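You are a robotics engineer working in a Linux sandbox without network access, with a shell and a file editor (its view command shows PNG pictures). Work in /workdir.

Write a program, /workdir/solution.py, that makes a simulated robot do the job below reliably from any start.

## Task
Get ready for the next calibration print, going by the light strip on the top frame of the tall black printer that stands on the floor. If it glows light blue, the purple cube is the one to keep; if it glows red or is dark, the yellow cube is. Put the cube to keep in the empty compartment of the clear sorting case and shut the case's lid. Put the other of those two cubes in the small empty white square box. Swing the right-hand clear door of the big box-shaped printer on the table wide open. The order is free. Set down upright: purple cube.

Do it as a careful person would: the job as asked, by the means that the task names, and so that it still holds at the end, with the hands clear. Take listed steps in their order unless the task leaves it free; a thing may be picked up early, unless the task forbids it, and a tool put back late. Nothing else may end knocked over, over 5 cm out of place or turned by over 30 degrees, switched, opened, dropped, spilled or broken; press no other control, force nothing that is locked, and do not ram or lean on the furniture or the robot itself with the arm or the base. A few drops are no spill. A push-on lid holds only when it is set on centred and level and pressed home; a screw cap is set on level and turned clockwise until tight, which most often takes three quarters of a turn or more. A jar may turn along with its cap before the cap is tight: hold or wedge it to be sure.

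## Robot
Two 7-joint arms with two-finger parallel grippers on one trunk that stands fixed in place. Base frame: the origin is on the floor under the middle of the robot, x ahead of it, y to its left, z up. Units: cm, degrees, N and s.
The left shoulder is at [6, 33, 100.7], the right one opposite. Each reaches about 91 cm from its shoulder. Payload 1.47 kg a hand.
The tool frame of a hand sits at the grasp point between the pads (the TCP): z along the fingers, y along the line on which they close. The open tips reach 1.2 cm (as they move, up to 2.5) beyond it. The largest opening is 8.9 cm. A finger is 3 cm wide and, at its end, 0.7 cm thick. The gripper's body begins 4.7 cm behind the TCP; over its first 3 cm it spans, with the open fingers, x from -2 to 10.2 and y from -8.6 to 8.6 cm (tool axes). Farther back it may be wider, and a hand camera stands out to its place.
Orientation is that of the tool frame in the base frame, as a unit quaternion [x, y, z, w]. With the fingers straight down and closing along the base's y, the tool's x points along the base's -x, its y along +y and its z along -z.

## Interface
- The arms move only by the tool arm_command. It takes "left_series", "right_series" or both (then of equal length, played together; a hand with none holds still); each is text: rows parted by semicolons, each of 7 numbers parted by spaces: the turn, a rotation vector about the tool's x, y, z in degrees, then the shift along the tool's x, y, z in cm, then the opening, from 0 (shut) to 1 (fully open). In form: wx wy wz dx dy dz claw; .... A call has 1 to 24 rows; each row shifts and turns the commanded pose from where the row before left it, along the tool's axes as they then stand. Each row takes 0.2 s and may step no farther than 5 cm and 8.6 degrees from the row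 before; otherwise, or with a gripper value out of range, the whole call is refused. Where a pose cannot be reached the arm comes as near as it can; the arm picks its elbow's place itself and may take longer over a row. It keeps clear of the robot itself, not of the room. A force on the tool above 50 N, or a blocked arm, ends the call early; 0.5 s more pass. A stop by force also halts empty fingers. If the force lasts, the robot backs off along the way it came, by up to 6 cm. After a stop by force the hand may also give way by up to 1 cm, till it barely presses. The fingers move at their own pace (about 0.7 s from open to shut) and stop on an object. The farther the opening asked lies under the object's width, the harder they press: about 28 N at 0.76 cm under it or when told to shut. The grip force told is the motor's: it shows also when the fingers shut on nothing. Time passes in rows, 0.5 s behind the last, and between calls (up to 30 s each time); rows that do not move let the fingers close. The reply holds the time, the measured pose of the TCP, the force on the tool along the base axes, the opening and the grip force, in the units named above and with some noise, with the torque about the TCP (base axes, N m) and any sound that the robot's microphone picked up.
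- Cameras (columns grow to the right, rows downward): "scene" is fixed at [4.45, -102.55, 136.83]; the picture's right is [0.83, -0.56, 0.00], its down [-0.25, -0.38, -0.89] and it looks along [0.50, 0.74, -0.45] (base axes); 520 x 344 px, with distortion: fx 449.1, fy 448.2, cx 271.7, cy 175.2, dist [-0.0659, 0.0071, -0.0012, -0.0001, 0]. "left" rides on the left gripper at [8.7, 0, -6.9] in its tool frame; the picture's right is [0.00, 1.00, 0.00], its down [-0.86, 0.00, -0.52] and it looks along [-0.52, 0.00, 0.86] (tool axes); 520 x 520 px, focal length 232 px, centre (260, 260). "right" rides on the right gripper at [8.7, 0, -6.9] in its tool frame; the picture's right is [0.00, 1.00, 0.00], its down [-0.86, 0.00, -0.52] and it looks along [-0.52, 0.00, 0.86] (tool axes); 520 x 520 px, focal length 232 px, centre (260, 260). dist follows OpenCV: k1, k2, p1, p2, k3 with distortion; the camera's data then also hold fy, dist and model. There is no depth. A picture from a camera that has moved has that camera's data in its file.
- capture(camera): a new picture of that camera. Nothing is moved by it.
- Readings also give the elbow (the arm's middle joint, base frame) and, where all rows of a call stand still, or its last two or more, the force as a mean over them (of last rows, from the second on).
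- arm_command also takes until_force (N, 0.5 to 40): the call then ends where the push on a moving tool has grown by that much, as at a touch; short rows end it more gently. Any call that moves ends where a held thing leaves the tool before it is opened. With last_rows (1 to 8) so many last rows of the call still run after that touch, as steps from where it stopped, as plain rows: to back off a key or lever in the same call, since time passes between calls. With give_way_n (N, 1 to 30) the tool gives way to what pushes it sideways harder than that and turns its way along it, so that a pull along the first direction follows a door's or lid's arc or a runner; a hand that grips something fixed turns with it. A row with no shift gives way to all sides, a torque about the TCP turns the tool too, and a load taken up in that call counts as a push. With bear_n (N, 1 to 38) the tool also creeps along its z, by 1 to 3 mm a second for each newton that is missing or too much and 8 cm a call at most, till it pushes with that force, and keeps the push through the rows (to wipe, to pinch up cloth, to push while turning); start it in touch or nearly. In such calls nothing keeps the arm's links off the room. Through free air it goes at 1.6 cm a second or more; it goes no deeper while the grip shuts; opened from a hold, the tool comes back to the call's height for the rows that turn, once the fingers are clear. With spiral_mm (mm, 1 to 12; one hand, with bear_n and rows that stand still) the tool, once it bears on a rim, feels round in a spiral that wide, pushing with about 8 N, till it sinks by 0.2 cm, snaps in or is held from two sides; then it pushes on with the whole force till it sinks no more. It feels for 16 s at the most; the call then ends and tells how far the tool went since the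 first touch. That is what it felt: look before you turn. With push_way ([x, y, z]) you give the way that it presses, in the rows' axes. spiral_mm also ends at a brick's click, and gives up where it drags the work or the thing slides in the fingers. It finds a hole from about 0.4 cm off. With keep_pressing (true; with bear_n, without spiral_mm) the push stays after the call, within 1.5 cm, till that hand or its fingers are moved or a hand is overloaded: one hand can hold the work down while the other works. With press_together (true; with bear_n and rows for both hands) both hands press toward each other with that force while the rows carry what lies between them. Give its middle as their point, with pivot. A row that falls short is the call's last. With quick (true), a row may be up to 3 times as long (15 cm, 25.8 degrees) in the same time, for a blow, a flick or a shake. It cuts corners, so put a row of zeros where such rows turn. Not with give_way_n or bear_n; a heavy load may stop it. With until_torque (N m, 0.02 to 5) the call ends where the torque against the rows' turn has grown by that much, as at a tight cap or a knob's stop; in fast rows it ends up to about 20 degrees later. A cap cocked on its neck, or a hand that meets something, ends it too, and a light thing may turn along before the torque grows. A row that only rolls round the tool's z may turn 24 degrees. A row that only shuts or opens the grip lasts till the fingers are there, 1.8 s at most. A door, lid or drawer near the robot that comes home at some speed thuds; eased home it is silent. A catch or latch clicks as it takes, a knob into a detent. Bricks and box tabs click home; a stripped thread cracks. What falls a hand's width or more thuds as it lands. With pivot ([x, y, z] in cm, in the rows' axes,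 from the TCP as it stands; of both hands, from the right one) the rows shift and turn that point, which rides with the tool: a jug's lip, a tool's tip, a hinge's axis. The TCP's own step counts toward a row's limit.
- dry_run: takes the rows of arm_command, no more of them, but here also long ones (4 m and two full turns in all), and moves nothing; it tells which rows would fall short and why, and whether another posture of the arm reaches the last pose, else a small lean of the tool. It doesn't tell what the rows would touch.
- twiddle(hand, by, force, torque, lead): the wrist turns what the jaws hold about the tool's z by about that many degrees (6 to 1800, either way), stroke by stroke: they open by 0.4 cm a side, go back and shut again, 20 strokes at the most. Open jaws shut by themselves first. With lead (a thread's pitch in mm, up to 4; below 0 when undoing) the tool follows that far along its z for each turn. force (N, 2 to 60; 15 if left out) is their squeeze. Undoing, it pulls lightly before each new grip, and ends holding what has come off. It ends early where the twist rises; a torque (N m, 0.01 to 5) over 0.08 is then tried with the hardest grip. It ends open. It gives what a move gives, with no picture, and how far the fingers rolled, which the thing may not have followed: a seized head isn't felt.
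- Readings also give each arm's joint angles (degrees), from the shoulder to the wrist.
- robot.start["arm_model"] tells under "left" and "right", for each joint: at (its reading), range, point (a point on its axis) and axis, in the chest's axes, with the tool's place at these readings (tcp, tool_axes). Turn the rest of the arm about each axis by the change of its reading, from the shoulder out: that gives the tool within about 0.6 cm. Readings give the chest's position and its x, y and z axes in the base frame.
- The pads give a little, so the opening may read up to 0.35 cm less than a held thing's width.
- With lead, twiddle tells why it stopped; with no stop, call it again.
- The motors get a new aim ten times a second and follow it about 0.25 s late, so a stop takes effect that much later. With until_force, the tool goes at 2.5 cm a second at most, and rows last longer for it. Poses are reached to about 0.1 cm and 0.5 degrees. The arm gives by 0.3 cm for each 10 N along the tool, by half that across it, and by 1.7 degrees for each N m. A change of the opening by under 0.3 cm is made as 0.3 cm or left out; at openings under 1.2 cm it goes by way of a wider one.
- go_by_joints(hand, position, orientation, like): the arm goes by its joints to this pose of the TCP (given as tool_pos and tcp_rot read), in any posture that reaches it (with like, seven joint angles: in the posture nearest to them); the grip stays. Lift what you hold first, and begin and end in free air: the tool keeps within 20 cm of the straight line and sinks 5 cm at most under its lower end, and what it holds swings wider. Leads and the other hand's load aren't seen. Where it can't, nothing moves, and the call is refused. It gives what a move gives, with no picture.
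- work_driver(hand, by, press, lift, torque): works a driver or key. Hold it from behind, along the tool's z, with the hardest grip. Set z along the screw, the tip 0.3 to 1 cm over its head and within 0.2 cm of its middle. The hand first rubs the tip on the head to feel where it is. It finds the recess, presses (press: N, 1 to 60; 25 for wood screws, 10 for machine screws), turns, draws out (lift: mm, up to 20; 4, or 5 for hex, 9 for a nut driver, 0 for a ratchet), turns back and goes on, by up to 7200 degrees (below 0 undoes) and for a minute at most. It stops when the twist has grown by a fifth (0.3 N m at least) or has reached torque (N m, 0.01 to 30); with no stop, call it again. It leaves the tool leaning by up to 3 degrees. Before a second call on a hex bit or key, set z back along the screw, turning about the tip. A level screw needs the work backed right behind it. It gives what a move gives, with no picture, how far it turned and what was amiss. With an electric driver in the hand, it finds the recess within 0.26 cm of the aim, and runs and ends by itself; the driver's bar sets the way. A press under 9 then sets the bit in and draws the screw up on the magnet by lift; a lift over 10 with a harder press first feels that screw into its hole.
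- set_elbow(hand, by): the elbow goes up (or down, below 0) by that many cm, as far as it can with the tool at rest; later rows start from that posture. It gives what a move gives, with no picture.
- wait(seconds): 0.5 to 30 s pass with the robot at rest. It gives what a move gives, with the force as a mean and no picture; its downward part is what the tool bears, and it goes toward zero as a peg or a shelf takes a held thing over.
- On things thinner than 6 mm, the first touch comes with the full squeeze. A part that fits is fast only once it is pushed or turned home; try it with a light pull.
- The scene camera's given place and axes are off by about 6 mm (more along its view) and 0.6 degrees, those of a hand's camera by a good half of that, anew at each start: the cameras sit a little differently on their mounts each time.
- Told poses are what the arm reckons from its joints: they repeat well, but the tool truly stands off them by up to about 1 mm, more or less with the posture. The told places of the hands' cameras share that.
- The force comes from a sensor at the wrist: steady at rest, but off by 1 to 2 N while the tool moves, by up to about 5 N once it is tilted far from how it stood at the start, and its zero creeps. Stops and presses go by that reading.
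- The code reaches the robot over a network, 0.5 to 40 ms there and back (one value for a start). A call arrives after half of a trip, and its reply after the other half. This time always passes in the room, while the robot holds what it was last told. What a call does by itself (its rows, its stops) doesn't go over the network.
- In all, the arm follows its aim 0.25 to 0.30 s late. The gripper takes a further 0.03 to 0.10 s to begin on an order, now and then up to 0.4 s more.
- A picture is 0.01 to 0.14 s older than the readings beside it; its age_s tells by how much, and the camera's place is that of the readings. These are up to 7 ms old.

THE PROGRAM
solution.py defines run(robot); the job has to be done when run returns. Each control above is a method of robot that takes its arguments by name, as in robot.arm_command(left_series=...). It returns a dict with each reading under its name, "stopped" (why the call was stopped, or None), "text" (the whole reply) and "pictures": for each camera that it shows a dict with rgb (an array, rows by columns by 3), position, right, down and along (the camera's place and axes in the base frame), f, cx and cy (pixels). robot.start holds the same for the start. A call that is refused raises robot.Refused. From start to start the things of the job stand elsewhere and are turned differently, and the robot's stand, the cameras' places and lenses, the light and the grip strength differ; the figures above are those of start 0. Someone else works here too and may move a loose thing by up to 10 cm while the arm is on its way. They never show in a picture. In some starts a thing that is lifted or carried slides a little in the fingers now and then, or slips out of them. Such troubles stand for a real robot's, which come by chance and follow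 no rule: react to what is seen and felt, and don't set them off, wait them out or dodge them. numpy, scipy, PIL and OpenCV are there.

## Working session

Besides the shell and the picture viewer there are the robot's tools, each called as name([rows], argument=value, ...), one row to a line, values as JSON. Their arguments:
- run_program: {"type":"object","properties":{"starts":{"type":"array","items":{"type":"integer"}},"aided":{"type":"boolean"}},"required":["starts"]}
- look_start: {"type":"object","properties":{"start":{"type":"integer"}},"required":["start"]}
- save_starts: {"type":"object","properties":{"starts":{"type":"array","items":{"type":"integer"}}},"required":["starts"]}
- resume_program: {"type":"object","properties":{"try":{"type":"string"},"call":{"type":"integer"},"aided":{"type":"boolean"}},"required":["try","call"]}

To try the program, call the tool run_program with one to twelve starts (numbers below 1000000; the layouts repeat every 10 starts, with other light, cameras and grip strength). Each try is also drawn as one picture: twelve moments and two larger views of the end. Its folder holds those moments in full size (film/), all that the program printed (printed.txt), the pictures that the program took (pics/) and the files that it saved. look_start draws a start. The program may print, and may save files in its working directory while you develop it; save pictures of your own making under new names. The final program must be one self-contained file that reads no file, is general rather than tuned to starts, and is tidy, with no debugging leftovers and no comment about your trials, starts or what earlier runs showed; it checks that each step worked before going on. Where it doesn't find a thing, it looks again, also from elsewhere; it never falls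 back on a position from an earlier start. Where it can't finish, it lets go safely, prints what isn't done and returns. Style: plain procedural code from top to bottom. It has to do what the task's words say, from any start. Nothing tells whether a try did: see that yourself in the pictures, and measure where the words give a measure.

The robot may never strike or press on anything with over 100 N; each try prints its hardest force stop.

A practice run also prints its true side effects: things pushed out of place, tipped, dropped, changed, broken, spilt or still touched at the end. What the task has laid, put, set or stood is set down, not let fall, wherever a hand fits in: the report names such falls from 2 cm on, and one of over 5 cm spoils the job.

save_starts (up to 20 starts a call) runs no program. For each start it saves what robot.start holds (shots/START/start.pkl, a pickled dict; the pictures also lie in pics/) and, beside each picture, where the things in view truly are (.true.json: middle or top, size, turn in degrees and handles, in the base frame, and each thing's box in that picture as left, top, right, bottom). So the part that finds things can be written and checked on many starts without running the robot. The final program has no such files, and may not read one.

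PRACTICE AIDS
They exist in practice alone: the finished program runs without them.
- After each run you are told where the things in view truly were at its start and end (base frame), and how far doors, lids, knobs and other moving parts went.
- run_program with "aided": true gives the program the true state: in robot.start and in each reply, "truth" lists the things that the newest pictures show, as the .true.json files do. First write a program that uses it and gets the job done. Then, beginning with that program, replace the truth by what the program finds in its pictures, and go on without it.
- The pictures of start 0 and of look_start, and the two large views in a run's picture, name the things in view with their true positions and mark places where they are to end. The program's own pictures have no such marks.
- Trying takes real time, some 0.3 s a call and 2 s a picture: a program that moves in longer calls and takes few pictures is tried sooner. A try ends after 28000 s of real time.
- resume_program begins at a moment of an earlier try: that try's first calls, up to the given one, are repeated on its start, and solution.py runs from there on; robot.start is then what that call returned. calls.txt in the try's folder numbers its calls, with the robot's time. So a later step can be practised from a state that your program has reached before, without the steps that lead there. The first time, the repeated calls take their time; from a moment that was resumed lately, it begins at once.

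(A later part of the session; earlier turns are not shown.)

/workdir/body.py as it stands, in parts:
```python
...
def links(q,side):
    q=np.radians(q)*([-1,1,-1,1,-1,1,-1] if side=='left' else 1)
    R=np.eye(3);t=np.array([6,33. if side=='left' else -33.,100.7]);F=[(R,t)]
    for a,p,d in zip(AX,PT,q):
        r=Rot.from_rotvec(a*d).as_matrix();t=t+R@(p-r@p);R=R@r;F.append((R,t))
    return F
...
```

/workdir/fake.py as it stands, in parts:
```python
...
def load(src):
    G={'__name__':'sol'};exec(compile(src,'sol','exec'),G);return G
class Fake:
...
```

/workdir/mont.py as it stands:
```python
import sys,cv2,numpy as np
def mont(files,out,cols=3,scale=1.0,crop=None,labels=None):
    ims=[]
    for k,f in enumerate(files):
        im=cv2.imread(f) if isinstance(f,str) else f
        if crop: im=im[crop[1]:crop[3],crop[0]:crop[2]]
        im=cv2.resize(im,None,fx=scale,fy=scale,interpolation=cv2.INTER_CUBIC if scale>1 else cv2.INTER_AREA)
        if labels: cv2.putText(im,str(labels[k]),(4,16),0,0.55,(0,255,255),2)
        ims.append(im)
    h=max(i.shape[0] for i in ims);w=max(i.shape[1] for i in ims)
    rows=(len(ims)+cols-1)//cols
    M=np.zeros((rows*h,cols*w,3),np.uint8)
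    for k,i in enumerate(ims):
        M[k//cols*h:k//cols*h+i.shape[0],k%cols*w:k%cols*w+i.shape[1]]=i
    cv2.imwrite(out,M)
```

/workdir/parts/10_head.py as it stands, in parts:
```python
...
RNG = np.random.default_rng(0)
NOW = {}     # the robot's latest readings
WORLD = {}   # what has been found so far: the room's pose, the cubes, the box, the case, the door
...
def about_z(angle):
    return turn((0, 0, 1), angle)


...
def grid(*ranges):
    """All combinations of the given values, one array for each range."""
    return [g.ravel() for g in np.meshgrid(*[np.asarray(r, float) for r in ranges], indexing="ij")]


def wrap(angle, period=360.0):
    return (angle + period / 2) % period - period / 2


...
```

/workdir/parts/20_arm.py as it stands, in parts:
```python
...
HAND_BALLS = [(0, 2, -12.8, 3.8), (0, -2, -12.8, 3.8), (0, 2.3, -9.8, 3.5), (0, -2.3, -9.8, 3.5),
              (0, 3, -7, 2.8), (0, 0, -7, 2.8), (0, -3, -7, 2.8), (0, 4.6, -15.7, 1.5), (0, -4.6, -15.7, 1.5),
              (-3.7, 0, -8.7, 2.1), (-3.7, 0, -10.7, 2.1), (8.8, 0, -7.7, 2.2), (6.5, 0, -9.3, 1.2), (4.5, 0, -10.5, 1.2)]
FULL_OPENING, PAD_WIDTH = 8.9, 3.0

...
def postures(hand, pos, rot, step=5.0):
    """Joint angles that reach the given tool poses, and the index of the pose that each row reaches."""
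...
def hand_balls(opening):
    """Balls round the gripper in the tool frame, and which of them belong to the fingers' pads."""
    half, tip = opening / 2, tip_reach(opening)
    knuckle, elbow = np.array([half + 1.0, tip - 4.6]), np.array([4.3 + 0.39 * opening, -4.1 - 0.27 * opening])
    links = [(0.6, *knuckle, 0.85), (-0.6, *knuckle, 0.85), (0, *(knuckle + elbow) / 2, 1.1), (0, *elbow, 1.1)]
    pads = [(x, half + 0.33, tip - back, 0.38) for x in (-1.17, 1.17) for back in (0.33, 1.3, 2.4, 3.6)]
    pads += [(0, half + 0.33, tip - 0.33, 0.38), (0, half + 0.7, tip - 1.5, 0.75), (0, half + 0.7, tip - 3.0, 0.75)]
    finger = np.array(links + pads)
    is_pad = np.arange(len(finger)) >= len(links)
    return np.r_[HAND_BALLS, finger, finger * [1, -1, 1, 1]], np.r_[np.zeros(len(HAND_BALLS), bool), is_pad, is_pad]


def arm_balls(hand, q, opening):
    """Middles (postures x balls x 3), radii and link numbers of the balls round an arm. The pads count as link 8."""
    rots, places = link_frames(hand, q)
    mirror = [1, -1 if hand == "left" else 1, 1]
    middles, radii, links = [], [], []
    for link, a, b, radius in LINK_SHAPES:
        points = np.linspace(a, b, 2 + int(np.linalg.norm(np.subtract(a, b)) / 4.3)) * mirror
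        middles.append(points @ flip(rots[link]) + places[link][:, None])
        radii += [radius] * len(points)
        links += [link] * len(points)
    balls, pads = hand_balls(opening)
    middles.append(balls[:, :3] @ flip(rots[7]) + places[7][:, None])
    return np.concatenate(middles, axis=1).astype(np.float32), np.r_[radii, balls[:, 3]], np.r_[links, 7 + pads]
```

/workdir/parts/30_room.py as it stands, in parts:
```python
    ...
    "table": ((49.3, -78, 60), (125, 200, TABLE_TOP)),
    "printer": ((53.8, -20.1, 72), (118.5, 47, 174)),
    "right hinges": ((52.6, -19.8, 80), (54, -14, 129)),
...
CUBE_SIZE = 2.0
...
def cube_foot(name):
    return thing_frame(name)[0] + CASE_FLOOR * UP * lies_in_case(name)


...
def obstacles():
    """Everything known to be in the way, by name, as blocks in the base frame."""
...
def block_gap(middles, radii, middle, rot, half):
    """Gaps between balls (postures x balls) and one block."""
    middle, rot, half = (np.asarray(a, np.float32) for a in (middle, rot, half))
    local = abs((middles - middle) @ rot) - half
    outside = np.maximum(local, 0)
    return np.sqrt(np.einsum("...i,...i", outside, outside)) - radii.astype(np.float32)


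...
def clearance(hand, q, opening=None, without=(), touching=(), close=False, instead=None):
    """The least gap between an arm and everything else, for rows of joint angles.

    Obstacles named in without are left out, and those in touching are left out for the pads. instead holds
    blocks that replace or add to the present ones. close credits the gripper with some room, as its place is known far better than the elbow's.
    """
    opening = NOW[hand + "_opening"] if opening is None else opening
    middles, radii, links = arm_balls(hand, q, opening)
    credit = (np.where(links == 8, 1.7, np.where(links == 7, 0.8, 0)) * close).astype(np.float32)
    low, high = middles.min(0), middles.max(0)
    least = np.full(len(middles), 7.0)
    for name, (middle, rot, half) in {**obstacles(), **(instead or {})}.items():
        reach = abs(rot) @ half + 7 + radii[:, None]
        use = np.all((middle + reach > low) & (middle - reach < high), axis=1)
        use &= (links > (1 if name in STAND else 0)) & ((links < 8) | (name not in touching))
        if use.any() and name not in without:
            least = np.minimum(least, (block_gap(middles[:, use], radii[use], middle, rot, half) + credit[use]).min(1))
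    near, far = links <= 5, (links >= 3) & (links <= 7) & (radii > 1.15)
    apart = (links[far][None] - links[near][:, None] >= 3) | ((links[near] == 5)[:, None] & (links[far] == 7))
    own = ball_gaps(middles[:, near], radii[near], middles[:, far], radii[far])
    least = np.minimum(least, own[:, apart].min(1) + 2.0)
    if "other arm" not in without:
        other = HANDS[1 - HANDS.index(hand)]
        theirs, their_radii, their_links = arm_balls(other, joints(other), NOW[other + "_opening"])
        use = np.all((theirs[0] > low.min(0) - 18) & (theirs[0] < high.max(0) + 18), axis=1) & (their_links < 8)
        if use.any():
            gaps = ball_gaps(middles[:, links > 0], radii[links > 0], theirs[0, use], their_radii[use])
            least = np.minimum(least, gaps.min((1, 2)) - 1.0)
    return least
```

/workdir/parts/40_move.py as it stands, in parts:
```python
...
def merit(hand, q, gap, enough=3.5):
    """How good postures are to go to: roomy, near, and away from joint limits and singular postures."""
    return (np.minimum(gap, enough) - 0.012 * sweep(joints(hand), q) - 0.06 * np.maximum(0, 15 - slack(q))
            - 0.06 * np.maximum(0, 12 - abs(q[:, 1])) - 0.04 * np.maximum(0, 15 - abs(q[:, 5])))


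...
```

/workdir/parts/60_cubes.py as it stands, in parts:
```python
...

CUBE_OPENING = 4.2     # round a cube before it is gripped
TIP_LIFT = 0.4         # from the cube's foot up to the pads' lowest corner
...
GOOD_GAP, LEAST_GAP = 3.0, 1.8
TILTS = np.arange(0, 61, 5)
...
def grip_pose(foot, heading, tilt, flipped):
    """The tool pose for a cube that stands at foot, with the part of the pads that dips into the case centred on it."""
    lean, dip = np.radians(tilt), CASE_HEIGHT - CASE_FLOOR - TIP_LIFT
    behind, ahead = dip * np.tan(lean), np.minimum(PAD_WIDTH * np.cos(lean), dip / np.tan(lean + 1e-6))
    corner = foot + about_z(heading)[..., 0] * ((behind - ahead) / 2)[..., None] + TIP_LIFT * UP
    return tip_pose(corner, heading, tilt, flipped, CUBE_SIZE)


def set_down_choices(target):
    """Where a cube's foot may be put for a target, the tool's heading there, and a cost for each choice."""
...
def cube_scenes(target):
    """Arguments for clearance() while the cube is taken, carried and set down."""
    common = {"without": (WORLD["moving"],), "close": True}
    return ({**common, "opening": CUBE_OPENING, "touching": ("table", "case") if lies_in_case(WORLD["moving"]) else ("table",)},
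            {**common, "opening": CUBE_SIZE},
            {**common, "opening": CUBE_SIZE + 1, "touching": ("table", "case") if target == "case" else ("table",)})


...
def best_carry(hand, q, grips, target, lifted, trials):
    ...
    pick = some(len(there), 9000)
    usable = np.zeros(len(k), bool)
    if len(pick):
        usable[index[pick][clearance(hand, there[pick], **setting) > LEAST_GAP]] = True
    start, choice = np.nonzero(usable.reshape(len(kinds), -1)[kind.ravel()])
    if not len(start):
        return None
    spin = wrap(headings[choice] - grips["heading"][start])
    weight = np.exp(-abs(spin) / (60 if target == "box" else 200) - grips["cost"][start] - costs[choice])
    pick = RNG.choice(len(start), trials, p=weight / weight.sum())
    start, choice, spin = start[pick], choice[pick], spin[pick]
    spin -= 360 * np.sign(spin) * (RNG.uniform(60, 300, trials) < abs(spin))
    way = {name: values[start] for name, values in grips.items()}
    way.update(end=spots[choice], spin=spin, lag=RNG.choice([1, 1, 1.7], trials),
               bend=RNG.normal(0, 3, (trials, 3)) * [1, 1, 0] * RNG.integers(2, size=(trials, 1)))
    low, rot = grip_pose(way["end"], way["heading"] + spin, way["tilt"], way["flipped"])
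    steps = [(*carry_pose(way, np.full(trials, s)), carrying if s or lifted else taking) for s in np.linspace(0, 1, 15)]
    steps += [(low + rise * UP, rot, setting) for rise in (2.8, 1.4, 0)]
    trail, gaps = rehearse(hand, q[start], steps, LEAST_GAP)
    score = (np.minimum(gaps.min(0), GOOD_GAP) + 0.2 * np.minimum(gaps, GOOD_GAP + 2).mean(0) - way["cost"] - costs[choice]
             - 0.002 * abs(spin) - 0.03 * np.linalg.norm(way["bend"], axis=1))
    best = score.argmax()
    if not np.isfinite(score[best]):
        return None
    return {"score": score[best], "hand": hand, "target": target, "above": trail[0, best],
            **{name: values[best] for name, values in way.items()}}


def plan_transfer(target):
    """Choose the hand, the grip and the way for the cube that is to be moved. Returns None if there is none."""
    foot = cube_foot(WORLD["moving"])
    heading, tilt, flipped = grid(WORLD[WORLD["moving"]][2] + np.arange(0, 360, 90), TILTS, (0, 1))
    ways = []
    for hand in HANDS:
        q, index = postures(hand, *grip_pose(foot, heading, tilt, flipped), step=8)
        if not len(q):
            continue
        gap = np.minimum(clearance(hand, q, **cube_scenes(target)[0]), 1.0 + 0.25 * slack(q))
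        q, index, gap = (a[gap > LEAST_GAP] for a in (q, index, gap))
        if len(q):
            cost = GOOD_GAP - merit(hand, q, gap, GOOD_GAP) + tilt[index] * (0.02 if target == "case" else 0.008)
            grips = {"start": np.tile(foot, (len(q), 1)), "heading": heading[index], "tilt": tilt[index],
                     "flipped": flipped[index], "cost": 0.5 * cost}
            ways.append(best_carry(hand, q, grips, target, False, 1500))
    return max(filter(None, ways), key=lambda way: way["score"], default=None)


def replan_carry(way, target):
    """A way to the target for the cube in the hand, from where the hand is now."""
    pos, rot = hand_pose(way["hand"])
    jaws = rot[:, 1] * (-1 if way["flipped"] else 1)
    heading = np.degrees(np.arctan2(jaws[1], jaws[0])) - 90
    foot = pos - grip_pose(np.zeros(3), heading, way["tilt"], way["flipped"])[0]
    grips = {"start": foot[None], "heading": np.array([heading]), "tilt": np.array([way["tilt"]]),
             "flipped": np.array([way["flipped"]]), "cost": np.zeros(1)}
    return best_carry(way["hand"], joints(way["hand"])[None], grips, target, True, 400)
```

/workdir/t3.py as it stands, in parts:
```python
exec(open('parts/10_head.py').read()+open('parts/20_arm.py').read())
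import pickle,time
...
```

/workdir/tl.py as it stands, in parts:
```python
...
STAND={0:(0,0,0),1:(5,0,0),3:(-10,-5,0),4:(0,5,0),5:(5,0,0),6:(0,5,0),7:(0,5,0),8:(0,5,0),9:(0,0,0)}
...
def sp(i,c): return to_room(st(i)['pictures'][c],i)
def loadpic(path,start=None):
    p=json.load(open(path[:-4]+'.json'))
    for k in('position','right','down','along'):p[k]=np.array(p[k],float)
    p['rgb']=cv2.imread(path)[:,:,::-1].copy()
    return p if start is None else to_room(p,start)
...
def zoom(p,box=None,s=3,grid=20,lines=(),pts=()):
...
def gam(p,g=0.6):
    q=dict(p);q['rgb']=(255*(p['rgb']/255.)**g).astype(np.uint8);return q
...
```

```bash
cd /workdir && cat >> parts/dev.py <<'EOF'
def why(hand,q,opening=None,without=(),touching=(),close=False,instead=None):
    opening = NOW[hand + "_opening"] if opening is None else opening
    m,r,l=arm_balls(hand,q,opening);out=[]
    credit=np.where(l==8,1.7,np.where(l==7,0.8,0))*close
    for name,b in {**obstacles(),**(instead or {})}.items():
        if name in without: continue
        g=block_gap(m,r,*b)[0];use=(l>(1 if name in STAND else 0))&((l<8)|(name not in touching))
        k=np.where(use,g+credit,99).argmin();out.append((round(float(g[k]+credit[k]),1),name,'L%d'%l[k],'raw %.1f'%g[k]))
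    return sorted(out)[:3]
EOF
cat > t7.py <<'EOF'
import fake,glob,time,sys,numpy as np
src=''.join(open(f).read() for f in sorted(glob.glob('parts/[1-8]*.py')))+open('parts/dev.py').read()
for i,cube in ((5,'purple'),(5,'yellow'),(6,'yellow'),(1,'box'),(5,'box'),(6,'box'),(0,'box')):
    G=fake.load(src);r=fake.Fake(G,i);G['truth_world'](r);W=G['WORLD'];globals().update({k:G[k] for k in G if not k.startswith('__')})
    del W['green'];W['moving']=cube if cube!='box' else 'yellow'
    print('==',i,cube,W[cube])
    for tilt in range(0,76,10):
        if cube=='box':
            spots,h,_=set_down_choices('box');k,f=grid(range(len(h)),(0,1));k=k.astype(int);h=h[k];foot=spots[k];sc=cube_scenes('box')[2]
        else:
            h,f=grid(W[cube][2]+np.arange(0,360,90),(0,1));foot=cube_foot(cube);sc=cube_scenes('box')[0]
        q,ix=postures('right',*grip_pose(foot,h,np.full(len(h),tilt),f),step=6)
        if not len(q): continue
        g=clearance('right',q,**sc);b=g.argmax()
        print(tilt,len(q),'gap %.1f'%g[b],'h',wrap(h[ix[b]]),'f',f[ix[b]],q[b].round(),why('right',q[b],**sc))
EOF
python t7.py; python - <<'EOF'
import sys;sys.path.insert(0,'/workdir')
from tl import *
ims=[]
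for f in ('040','046','024'):
    p=gam(loadpic(f'/workdir/runs/004_start0/pics/{f}_right.png'),0.5)
    L=[((53.8,-20.1,z),(118,-20.1,z),(0,0,255)) for z in (72,)]+[((53.8,-20.1,72),(53.8,-20.1,130),(0,255,0))]
    ims.append(zoom(p,s=1,grid=0,lines=L))
ims.append(zoom(gam(sp(5,'scene'),0.6),(240,150,420,320),s=3,grid=0,lines=L))
mont(ims,'/workdir/v/a.png',2,1.4)
EOF
```

```text
== 5 purple (79.2, -22.2, -26.0)
10 69 gap -0.8 h 64.0 f 0.0 [ 12.  72. -16.  41.  27.  64. 112.] [(-0.8, 'printer', 'L7', 'raw -1.6'), (1.9, 'right hinges', 'L5', 'raw 1.9'), (2.5, 'yellow', 'L8', 'raw 0.8')]
20 81 gap 0.9 h 64.0 f 0.0 [  7.  64.  -6.  57.  29.  52. 104.] [(0.9, 'printer', 'L7', 'raw 0.1'), (2.6, 'yellow', 'L8', 'raw 0.9'), (5.0, 'right hinges', 'L5', 'raw 5.0')]
30 98 gap 1.3 h 64.0 f 0.0 [ 12.  63. -18.  63.  56.  52.  87.] [(1.3, 'printer', 'L8', 'raw -0.4'), (2.7, 'yellow', 'L8', 'raw 1.0'), (3.9, 'case', 'L7', 'raw 3.1')]
40 125 gap 1.3 h 64.0 f 0.0 [ 4. 61. -7. 67. 61. 49. 77.] [(1.3, 'printer', 'L8', 'raw -0.4'), (2.1, 'table', 'L7', 'raw 1.3'), (2.6, 'yellow', 'L8', 'raw 0.9')]
50 149 gap 1.3 h 64.0 f 1.0 [  -6.   62.    6.   70.   63.   46. -112.] [(1.3, 'printer', 'L8', 'raw -0.4'), (2.5, 'yellow', 'L8', 'raw 0.8'), (4.1, 'table', 'L7', 'raw 3.3')]
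60 229 gap 1.3 h 64.0 f 1.0 [ -13.   65.   15.   69.   67.   47. -122.] [(1.3, 'printer', 'L8', 'raw -0.4'), (2.5, 'yellow', 'L8', 'raw 0.8'), (2.8, 'table', 'L7', 'raw 2.0')]
70 229 gap 0.9 h 64.0 f 1.0 [ -16.   70.   19.   67.   73.   52. -130.] [(0.9, 'table', 'L7', 'raw 0.1'), (1.1, 'delta side 2', 'L3', 'raw 1.1'), (1.2, 'delta side 0', 'L3', 'raw 1.2')]
== 5 yellow (84.6, -23.8, 124.0)
20 28 gap -0.2 h 34.0 f 0.0 [ 12.  77. -24.  38.  40.  53. 135.] [(-0.2, 'printer', 'L7', 'raw -1.0'), (2.5, 'right hinges', 'L5', 'raw 2.5'), (3.1, 'purple', 'L8', 'raw 1.4')]
30 47 gap 0.4 h 34.0 f 0.0 [ 20.  70. -32.  57.  66.  43. 116.] [(0.4, 'printer', 'L7', 'raw -0.4'), (1.2, 'right hinges', 'L5', 'raw 1.2'), (2.9, 'purple', 'L7', 'raw 2.1')]
40 57 gap 0.8 h 34.0 f 0.0 [  7.  64.  -3.  66.  59.  24. 103.] [(0.8, 'printer', 'L7', 'raw -0.0'), (2.1, 'table', 'L7', 'raw 1.3'), (2.5, 'purple', 'L7', 'raw 1.7')]
50 86 gap 1.1 h 34.0 f 1.0 [-11.  66.  26.  71.  54.   9. -94.] [(1.1, 'printer', 'L7', 'raw 0.3'), (2.0, 'purple', 'L7', 'raw 1.2'), (3.4, 'delta side 2', 'L3', 'raw 3.4')]
60 109 gap 1.3 h 34.0 f 1.0 [  -1.   64.    8.   69.  103.   24. -128.] [(1.3, 'printer', 'L7', 'raw 0.5'), (1.5, 'purple', 'L7', 'raw 0.7'), (2.8, 'table', 'L7', 'raw 2.0')]
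70 115 gap 0.9 h 34.0 f 1.0 [ -10.   68.   19.   68.  113.   28. -147.] [(0.9, 'table', 'L7', 'raw 0.1'), (1.0, 'purple', 'L7', 'raw 0.2'), (1.3, 'printer', 'L7', 'raw 0.5')]
== 6 yellow (80.1, -27.2, -18.0)
10 33 gap 1.0 h -18.0 f 0.0 [  18.   69.  -27.   52.   25.   54. -165.] [(1.0, 'box corner 1', 'L8', 'raw -0.7'), (1.0, 'box wall 1', 'L8', 'raw -0.7'), (1.0, 'box wall 2', 'L8', 'raw -0.7')]
20 73 gap 1.7 h 72.0 f 1.0 [ 11.  76. -36.  40.  58.  71. -91.] [(1.7, 'lid', 'L6', 'raw 1.7'), (3.6, 'box corner 1', 'L8', 'raw 1.9'), (3.6, 'box wall 1', 'L8', 'raw 1.9')]
30 85 gap 1.0 h -18.0 f 0.0 [  28.   58.  -27.   83.   18.   17. -161.] [(0.9, 'box corner 1', 'L8', 'raw -0.8'), (0.9, 'box wall 1', 'L8', 'raw -0.8'), (0.9, 'box wall 2', 'L8', 'raw -0.8')]
40 122 gap 1.0 h -18.0 f 0.0 [  33.   60.  -30.   89.   19.    2. -157.] [(1.0, 'box corner 1', 'L8', 'raw -0.7'), (1.0, 'box wall 1', 'L8', 'raw -0.7'), (1.0, 'box wall 2', 'L8', 'raw -0.7')]
50 270 gap 1.1 h -18.0 f 1.0 [ 38.  66. -36.  93.  23. -11.  26.] [(1.1, 'box corner 1', 'L8', 'raw -0.6'), (1.1, 'box wall 1', 'L8', 'raw -0.6'), (1.1, 'box wall 2', 'L8', 'raw -0.6')]
60 359 gap 1.1 h -18.0 f 1.0 [ 42.  74. -40.  91.  34. -21.  24.] [(1.1, 'printer', 'L6', 'raw 1.1'), (1.2, 'box corner 1', 'L8', 'raw -0.5'), (1.2, 'box wall 2', 'L8', 'raw -0.5')]
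70 303 gap 0.6 h -18.0 f 1.0 [ 51.  90. -56.  90.  31. -23.  50.] [(0.6, 'printer', 'L6', 'raw 0.6'), (0.9, 'box corner 1', 'L8', 'raw -0.8'), (0.9, 'box wall 1', 'L8', 'raw -0.8')]
== 1 box (87.8, -25.6, 157.0)
30 437 gap 1.7 h 30.0 f 0.0 [ 11.  86. -36.  27.  61.  50. 133.] [(1.7, 'printer', 'L7', 'raw 0.9'), (1.8, 'box wall 0', 'L7', 'raw 1.0'), (1.9, 'box wall 1', 'L7', 'raw 1.1')]
40 989 gap 1.5 h 45.0 f 0.0 [  3.  83. -13.  31.  55.  47. 107.] [(1.5, 'box wall 0', 'L7', 'raw 0.7'), (1.7, 'box wall 1', 'L7', 'raw 0.9'), (2.0, 'delta side 2', 'L3', 'raw 2.0')]
50 1611 gap 1.3 h 30.0 f 1.0 [  8.  74.  -8.  50.  76.  24. -85.] [(1.3, 'box wall 0', 'L7', 'raw 0.5'), (1.3, 'box wall 3', 'L8', 'raw -0.4'), (1.5, 'box wall 1', 'L7', 'raw 0.7')]
60 3308 gap 1.0 h 30.0 f 1.0 [  18.   78.  -33.   54.  121.   37. -105.] [(1.0, 'box wall 0', 'L7', 'raw 0.2'), (1.2, 'box wall 1', 'L7', 'raw 0.4'), (1.3, 'box corner 0', 'L7', 'raw 0.5')]
70 3114 gap 0.3 h 45.0 f 1.0 [   4.   80.  -18.   49.  113.   52. -120.] [(0.3, 'box corner 0', 'L7', 'raw -0.5'), (0.3, 'box wall 0', 'L7', 'raw -0.5'), (0.3, 'box wall 1', 'L7', 'raw -0.5')]
== 5 box (91.9, -34.5, -98.0)
40 126 gap 1.5 h -15.0 f 0.0 [   7.   90.  -30.   25.   20.   29. -162.] [(1.5, 'box wall 3', 'L7', 'raw 0.7'), (1.6, 'box wall 2', 'L7', 'raw 0.8'), (1.7, 'box corner 2', 'L7', 'raw 0.9')]
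50 478 gap 1.3 h -15.0 f 1.0 [ 17. 100. -74.  30.  76.  23.   6.] [(1.3, 'box wall 2', 'L7', 'raw 0.5'), (1.6, 'box corner 3', 'L7', 'raw 0.8'), (1.7, 'box wall 0', 'L7', 'raw 0.9')]
60 895 gap 1.1 h -15.0 f 1.0 [ 10.  97. -44.  28.  15.   4.  37.] [(1.1, 'box wall 2', 'L7', 'raw 0.3'), (1.2, 'box wall 0', 'L7', 'raw 0.4'), (1.3, 'box corner 2', 'L7', 'raw 0.5')]
70 776 gap 0.4 h -15.0 f 1.0 [ 21. 101. -61.  44.  35. -11.  38.] [(0.4, 'box corner 2', 'L7', 'raw -0.4'), (0.4, 'box corner 3', 'L7', 'raw -0.4'), (0.4, 'box wall 2', 'L7', 'raw -0.4')]
== 6 box (84.1, -19.9, 95.0)
20 415 gap 1.9 h 45.0 f 0.0 [  5.  81.   3.  28.  11.  57. 136.] [(1.9, 'box wall 1', 'L7', 'raw 1.1'), (1.9, 'box wall 2', 'L7', 'raw 1.1'), (2.2, 'printer', 'L7', 'raw 1.4')]
30 979 gap 1.8 h 45.0 f 0.0 [ 25.  79. -49.  47.  82.  56. 110.] [(1.8, 'box wall 1', 'L7', 'raw 1.0'), (1.8, 'box wall 2', 'L7', 'raw 1.0'), (2.3, 'box wall 0', 'L8', 'raw 0.6')]
40 1534 gap 1.4 h 45.0 f 0.0 [ 11.  69. -10.  56.  60.  36. 100.] [(1.4, 'box wall 3', 'L8', 'raw -0.3'), (1.6, 'box wall 0', 'L8', 'raw -0.1'), (1.7, 'box wall 2', 'L7', 'raw 0.9')]
50 2893 gap 1.3 h 45.0 f 1.0 [ -2.  68.  15.  62.  57.  23. -94.] [(1.3, 'box wall 2', 'L7', 'raw 0.5'), (1.3, 'box wall 3', 'L8', 'raw -0.4'), (1.5, 'box wall 0', 'L8', 'raw -0.2')]
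60 4607 gap 1.1 h 45.0 f 1.0 [  -6.   70.   21.   62.   76.   24. -117.] [(1.1, 'box wall 2', 'L7', 'raw 0.3'), (1.2, 'box corner 1', 'L7', 'raw 0.4'), (1.2, 'box wall 1', 'L7', 'raw 0.4')]
70 3991 gap 0.4 h 15.0 f 1.0 [ 29.  89. -51.  69. -11. -45.  59.] [(0.4, 'box corner 0', 'L7', 'raw -0.4'), (0.4, 'box wall 1', 'L7', 'raw -0.4'), (0.4, 'box wall 2', 'L7', 'raw -0.4')]
== 0 box (86.3, -32.1, -116.0)
20 150 gap 2.0 h -15.0 f 0.0 [  12.   82.  -35.   31.   33.   53. -170.] [(2.0, 'box wall 0', 'L7', 'raw 1.2'), (2.3, 'box corner 2', 'L7', 'raw 1.5'), (2.3, 'box wall 3', 'L7', 'raw 1.5')]
30 857 gap 2.0 h -30.0 f 0.0 [   9.   76.  -14.   42.   -8.   39. -137.] [(2.0, 'box wall 1', 'L8', 'raw 0.3'), (2.0, 'box wall 2', 'L7', 'raw 1.2'), (2.0, 'printer', 'L6', 'raw 2.0')]
40 1386 gap 1.6 h -15.0 f 0.0 [  17.   71.  -25.   63.   18.   12. -165.] [(1.6, 'box wall 1', 'L8', 'raw -0.1'), (1.7, 'box wall 0', 'L7', 'raw 0.9'), (1.7, 'printer', 'L5', 'raw 1.7')]
50 2252 gap 1.3 h 15.0 f 1.0 [ -3.  69.  12.  62.  64.   3. -81.] [(1.3, 'box wall 0', 'L7', 'raw 0.5'), (1.3, 'box wall 1', 'L8', 'raw -0.4'), (1.4, 'box wall 3', 'L7', 'raw 0.6')]
60 4615 gap 1.1 h 15.0 f 1.0 [ -17.   79.   45.   49.  100.   -7. -148.] [(1.1, 'box wall 0', 'L7', 'raw 0.3'), (1.2, 'box corner 3', 'L7', 'raw 0.4'), (1.2, 'box wall 3', 'L7', 'raw 0.4')]
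70 3713 gap 0.4 h -15.0 f 1.0 [ 36.  95. -63.  74.  11. -22.  66.] [(0.4, 'box corner 2', 'L7', 'raw -0.4'), (0.4, 'box wall 3', 'L7', 'raw -0.4'), (0.5, 'box corner 3', 'L7', 'raw -0.3')]
```

View /workdir/v/a.png

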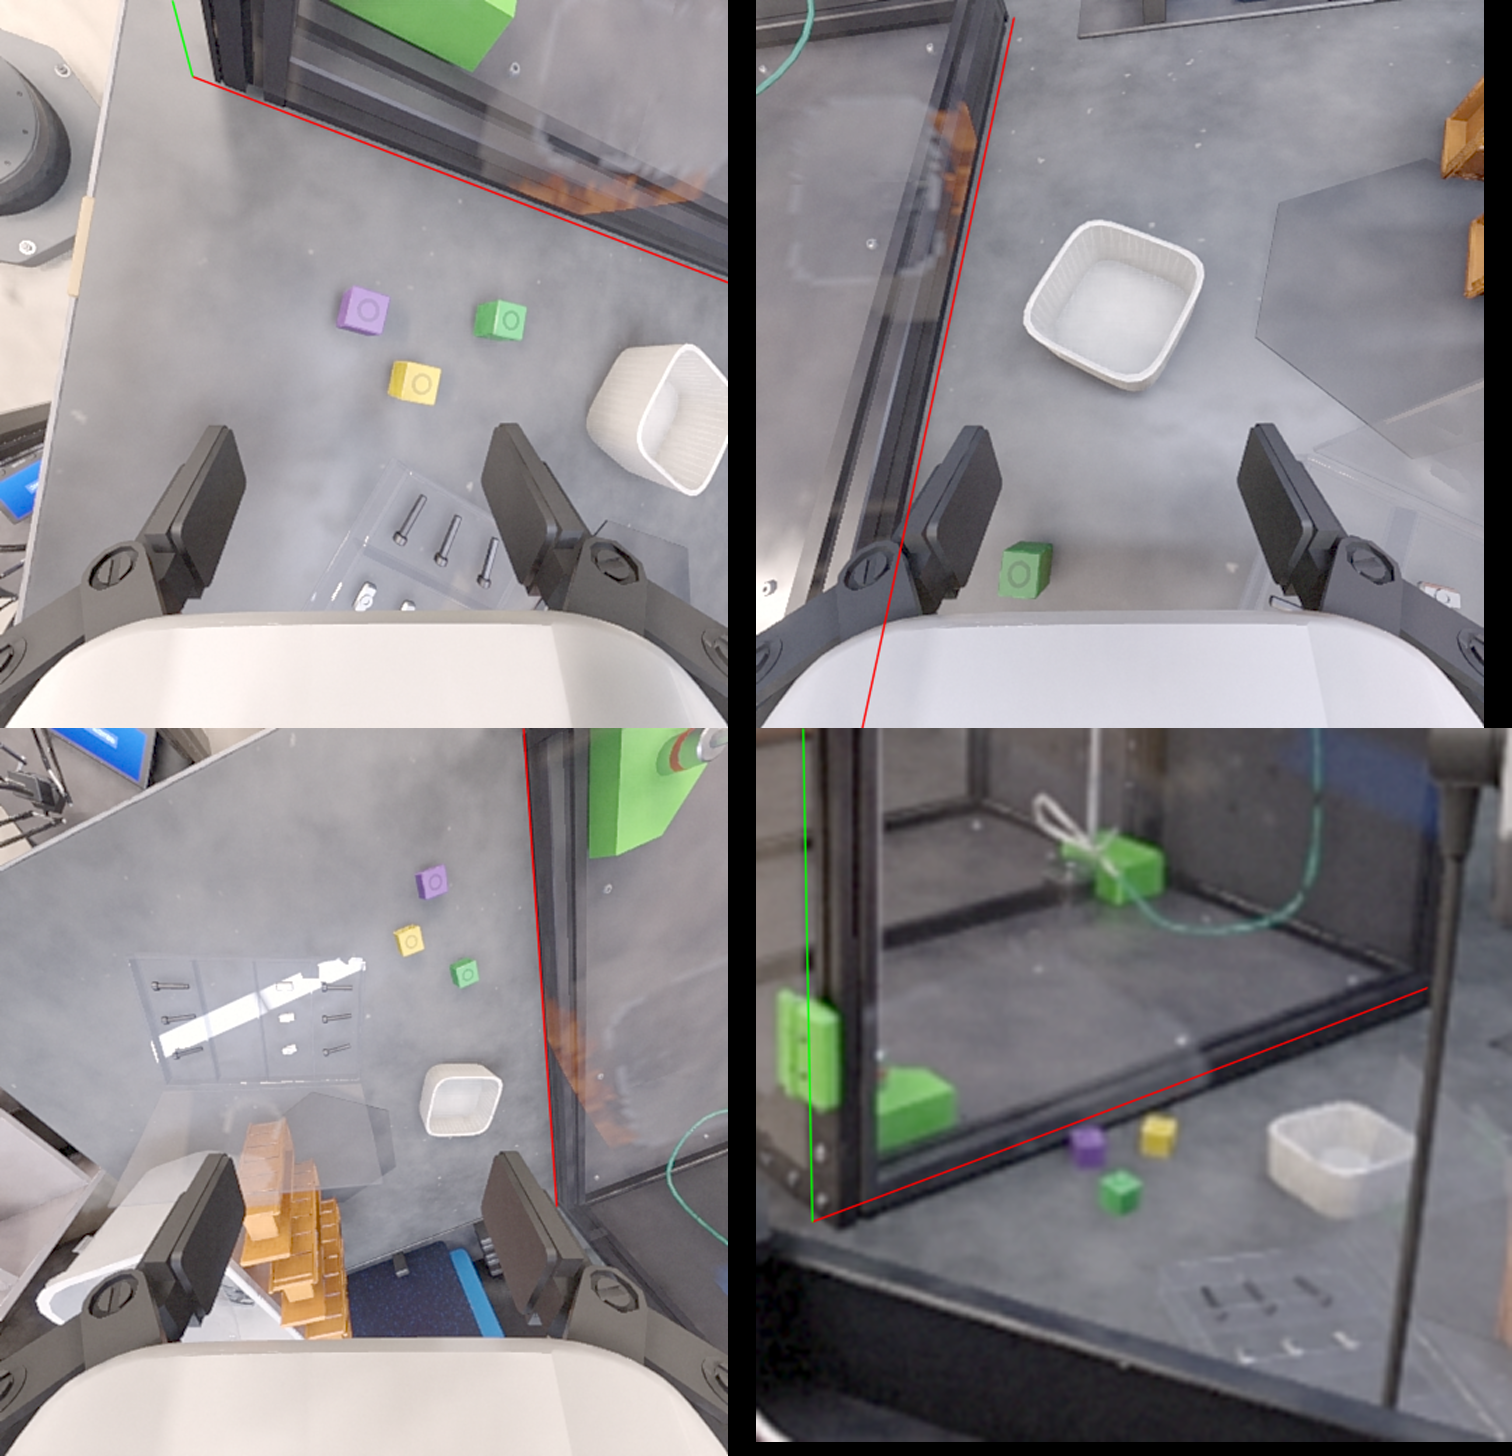

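```bash
cd /workdir && python - <<'EOF'
s=open('parts/20_arm.py').read()
s=s.replace('''    """Balls round the gripper in the tool frame, and which of them belong to the fingers' pads."""''','''    """Balls round the gripper in the tool frame, and the part that each belongs to."""''')
s=s.replace('''    is_pad = np.arange(len(finger)) >= len(links)
    return np.r_[HAND_BALLS, finger, finger * [1, -1, 1, 1]], np.r_[np.zeros(len(HAND_BALLS), bool), is_pad, is_pad]
''','''    parts = [KNUCKLE] * len(links) + [PAD] * len(pads)
    return np.r_[HAND_BALLS, finger, finger * [1, -1, 1, 1]], [GRIPPER] * len(HAND_BALLS) + 2 * parts
''')
s=s.replace('FULL_OPENING, PAD_WIDTH = 8.9, 3.0','GRIPPER, KNUCKLE, PAD = 7, 8, 9   # numbered on from the links\nFULL_OPENING, PAD_WIDTH = 8.9, 3.0')
s=s.replace(' The pads count as link 8.','').replace('balls, pads = hand_balls(opening)','balls, parts = hand_balls(opening)').replace('np.r_[links, 7 + pads]','np.r_[links, parts]')
open('parts/20_arm.py','w').write(s)
s=open('parts/30_room.py').read()
s=s.replace('credit = (np.where(links == 8, 1.7, np.where(links == 7, 0.8, 0)) * close).astype(np.float32)','credit = np.float32(close * np.interp(links, [6, GRIPPER, KNUCKLE, PAD], [0, 0.8, 1.5, 1.7]))')
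s=s.replace('((links < 8) | (name not in touching))','((links < PAD) | (name not in touching))')
s=s.replace('(links >= 3) & (links <= 7) & (radii > 1.15)','(links >= 3) & (links <= GRIPPER)').replace('(links[far] == 7))','(links[far] == GRIPPER))').replace('(their_links < 8)','(their_links < PAD)')
s=s.replace('"printer": ((53.8, -20.1, 72), (118.5, 47, 174)),','"printer": ((53.8, -20.05, 72), (118.5, 47, 174)),')
open('parts/30_room.py','w').write(s)
s=open('parts/dev.py').read()
s=s.replace('credit=np.where(l==8,1.7,np.where(l==7,0.8,0))*close','credit=close*np.interp(l,[6,7,8,9],[0,.8,1.5,1.7])').replace('(l<8)','(l<9)')
open('parts/dev.py','w').write(s)
s=open('parts/60_cubes.py').read()
s=s.replace('CUBE_OPENING = 4.2 ','CUBE_OPENING = 3.4 ')
s=s.replace('''    heading, tilt, flipped = grid(WORLD[WORLD["moving"]][2] + np.arange(0, 360, 90), TILTS, (0, 1))
''','''    skew, back, heading, tilt, flipped = grid((0, -10, 10), (0, 0.4, 0.8), np.arange(0, 360, 90), TILTS, (0, 1))
    heading += WORLD[WORLD["moving"]][2] + skew
    start = foot - about_z(heading)[..., 0] * back[:, None]
    costs = 0.05 * abs(skew) + 0.5 * back + tilt * (0.02 if target == "case" else 0.008)
''')
s=s.replace('''        q, index = postures(hand, *grip_pose(foot, heading, tilt, flipped), step=8)
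        if not len(q):
            continue
''','''        q, index = postures(hand, *grip_pose(start, heading, tilt, flipped), step=10)
        if not len(q):
            continue
        pick = np.argsort(costs[index] * (skew[index] != 0) + back[index] + RNG.uniform(0, 2, len(q)))[:14000]
        q, index = q[pick], index[pick]
''')
s=s.replace('''cost = GOOD_GAP - merit(hand, q, gap, GOOD_GAP) + tilt[index] * (0.02 if target == "case" else 0.008)''','''cost = GOOD_GAP - merit(hand, q, gap, GOOD_GAP) + costs[index]''')
s=s.replace('''"start": np.tile(foot, (len(q), 1)), "heading": heading[index], "tilt": tilt[index],
                     "flipped": flipped[index], "cost": 0.5 * cost}''','''"start": start[index], "heading": heading[index], "tilt": tilt[index], "flipped": flipped[index],
                     "back": back[index], "skew": skew[index], "cost": 0.5 * cost}''')
s=s.replace('''    way.update(end=spots[choice], spin=spin,''','''    end = spots[choice] - about_z(headings[choice])[..., 0] * way["back"][:, None] * (0.2 if target == "case" else 1)
    way.update(end=end, spin=spin,''')
s=s.replace('''    grips = {"start": foot[None], "heading": np.array([heading]), "tilt": np.array([way["tilt"]]),
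             "flipped": np.array([way["flipped"]]), "cost": np.zeros(1)}
''','''    grip = {name: way[name] for name in ("tilt", "flipped", "back")} | {"start": foot, "heading": heading, "cost": 0.0}
    grips = {name: np.array([value]) for name, value in grip.items()}
''')
s=s.replace('"opening": CUBE_SIZE + 1,','"opening": CUBE_SIZE + 0.8,')
s=s.replace('weight = np.exp(-abs(spin) / (60 if target == "box" else 200) - grips["cost"][start] - costs[choice])','weight = np.exp(-abs(spin) / (60 if target == "box" else 200) - 3 * grips["cost"][start] - costs[choice])')
open('parts/60_cubes.py','w').write(s)
s=open('parts/60_cubes.py').read()
s=s.replace('''    return {"score": score[best],''','''    return {"score": score[best], "gaps": gaps[:, best],''')
open('parts/60_cubes.py','w').write(s)
EOF
cat > t6.py <<'EOF'
import fake,glob,time,sys,numpy as np
src=''.join(open(f).read() for f in sorted(glob.glob('parts/[1-8]*.py')))+open('parts/dev.py').read()
for i in map(int,sys.argv[1:]):
    G=fake.load(src);r=fake.Fake(G,i);G['truth_world'](r);W=G['WORLD']
    if i: del W['green']
    for cube,t in (('purple','case'),('yellow','box'),('yellow','case'),('purple','box')):
      W['moving']=cube
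      for t in (t,'table'):
        t0=time.time();w=G['plan_transfer'](t)
        print(i,cube,t,'%.1fs'%(time.time()-t0),w and ('%s score %.2f tilt %d flip %d head %d spin %d back %.1f skew %d'%(w['hand'],w['score'],w['tilt'],w['flipped'],G['wrap'](w['heading']),w['spin'],w['back'],w['skew']),w['gaps'][[0,-1]].round(1),w['gaps'].min().round(1)))
        if w: break
EOF
python t6.py 1 2 5 6 4
```

```text
1 purple case 2.6s ('right score 2.86 tilt 0 flip 0 head 56 spin 10 back 0.0 skew 0', array([5.3, 3.3]), np.float64(3.3))
1 yellow box 3.4s ('right score 1.78 tilt 30 flip 0 head 96 spin -66 back 0.0 skew 0', array([5.2, 2.2]), np.float64(2.2))
1 yellow case 3.3s ('right score 2.86 tilt 15 flip 0 head 96 spin -30 back 0.0 skew 0', array([3.2, 3.3]), np.float64(3.2))
1 purple box 2.5s ('right score 1.96 tilt 30 flip 1 head 56 spin -26 back 0.4 skew 0', array([5.3, 2.4]), np.float64(2.4))
2 purple case 3.2s ('left score 2.91 tilt 0 flip 1 head 7 spin -76 back 0.0 skew 0', array([5.4, 3.3]), np.float64(3.3))
2 yellow box 2.9s ('left score 1.99 tilt 25 flip 0 head 102 spin -27 back 0.4 skew 0', array([3. , 2.5]), np.float64(2.5))
2 yellow case 2.9s ('left score 2.62 tilt 25 flip 0 head 102 spin 9 back 0.4 skew 0', array([3. , 3.2]), np.float64(3.0))
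2 purple box 3.2s ('left score 2.16 tilt 20 flip 1 head 7 spin 83 back 0.0 skew 0', array([3.8, 2.5]), np.float64(2.5))
5 purple case 1.4s ('right score 1.50 tilt 25 flip 0 head 74 spin -8 back 0.8 skew 10', array([2.5, 3.1]), np.float64(2.5))
5 yellow box 1.4s ('right score 1.04 tilt 45 flip 1 head 44 spin -44 back 0.4 skew 10', array([2.6, 2.2]), np.float64(2.2))
5 yellow case 1.1s ('right score 1.68 tilt 30 flip 0 head 44 spin 22 back 0.8 skew 10', array([3., 3.]), np.float64(2.7))
5 purple box 1.6s ('right score 0.46 tilt 40 flip 0 head 74 spin -74 back 0.4 skew 10', array([1.8, 2.1]), np.float64(1.8))
6 purple case 3.4s ('right score 3.12 tilt 5 flip 1 head -112 spin -2 back 0.0 skew 0', array([5.4, 3.3]), np.float64(3.3))
6 yellow box 1.8s ('right score 0.94 tilt 20 flip 0 head 62 spin -17 back 0.4 skew -10', array([3.2, 2.3]), np.float64(2.3))
6 yellow case 1.6s ('right score 2.19 tilt 15 flip 1 head 62 spin 4 back 0.0 skew -10', array([4.3, 3.3]), np.float64(3.3))
6 purple box 3.5s ('right score 2.26 tilt 25 flip 0 head 68 spin -23 back 0.0 skew 0', array([5.1, 2.4]), np.float64(2.4))
4 purple case 2.9s ('right score 3.13 tilt 0 flip 0 head -122 spin 8 back 0.0 skew 0', array([3.2, 3.8]), np.float64(3.2))
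4 yellow box 2.5s ('right score 1.87 tilt 25 flip 0 head 120 spin -90 back 0.4 skew 0', array([4.2, 2.6]), np.float64(2.6))
4 yellow case 2.4s ('right score 2.62 tilt 20 flip 0 head 120 spin -54 back 0.0 skew 0', array([3.4, 3.3]), np.float64(3.3))
4 purple box 2.8s ('right score 2.23 tilt 25 flip 0 head 58 spin -43 back 0.0 skew 0', array([5.1, 2.5]), np.float64(2.5))
```

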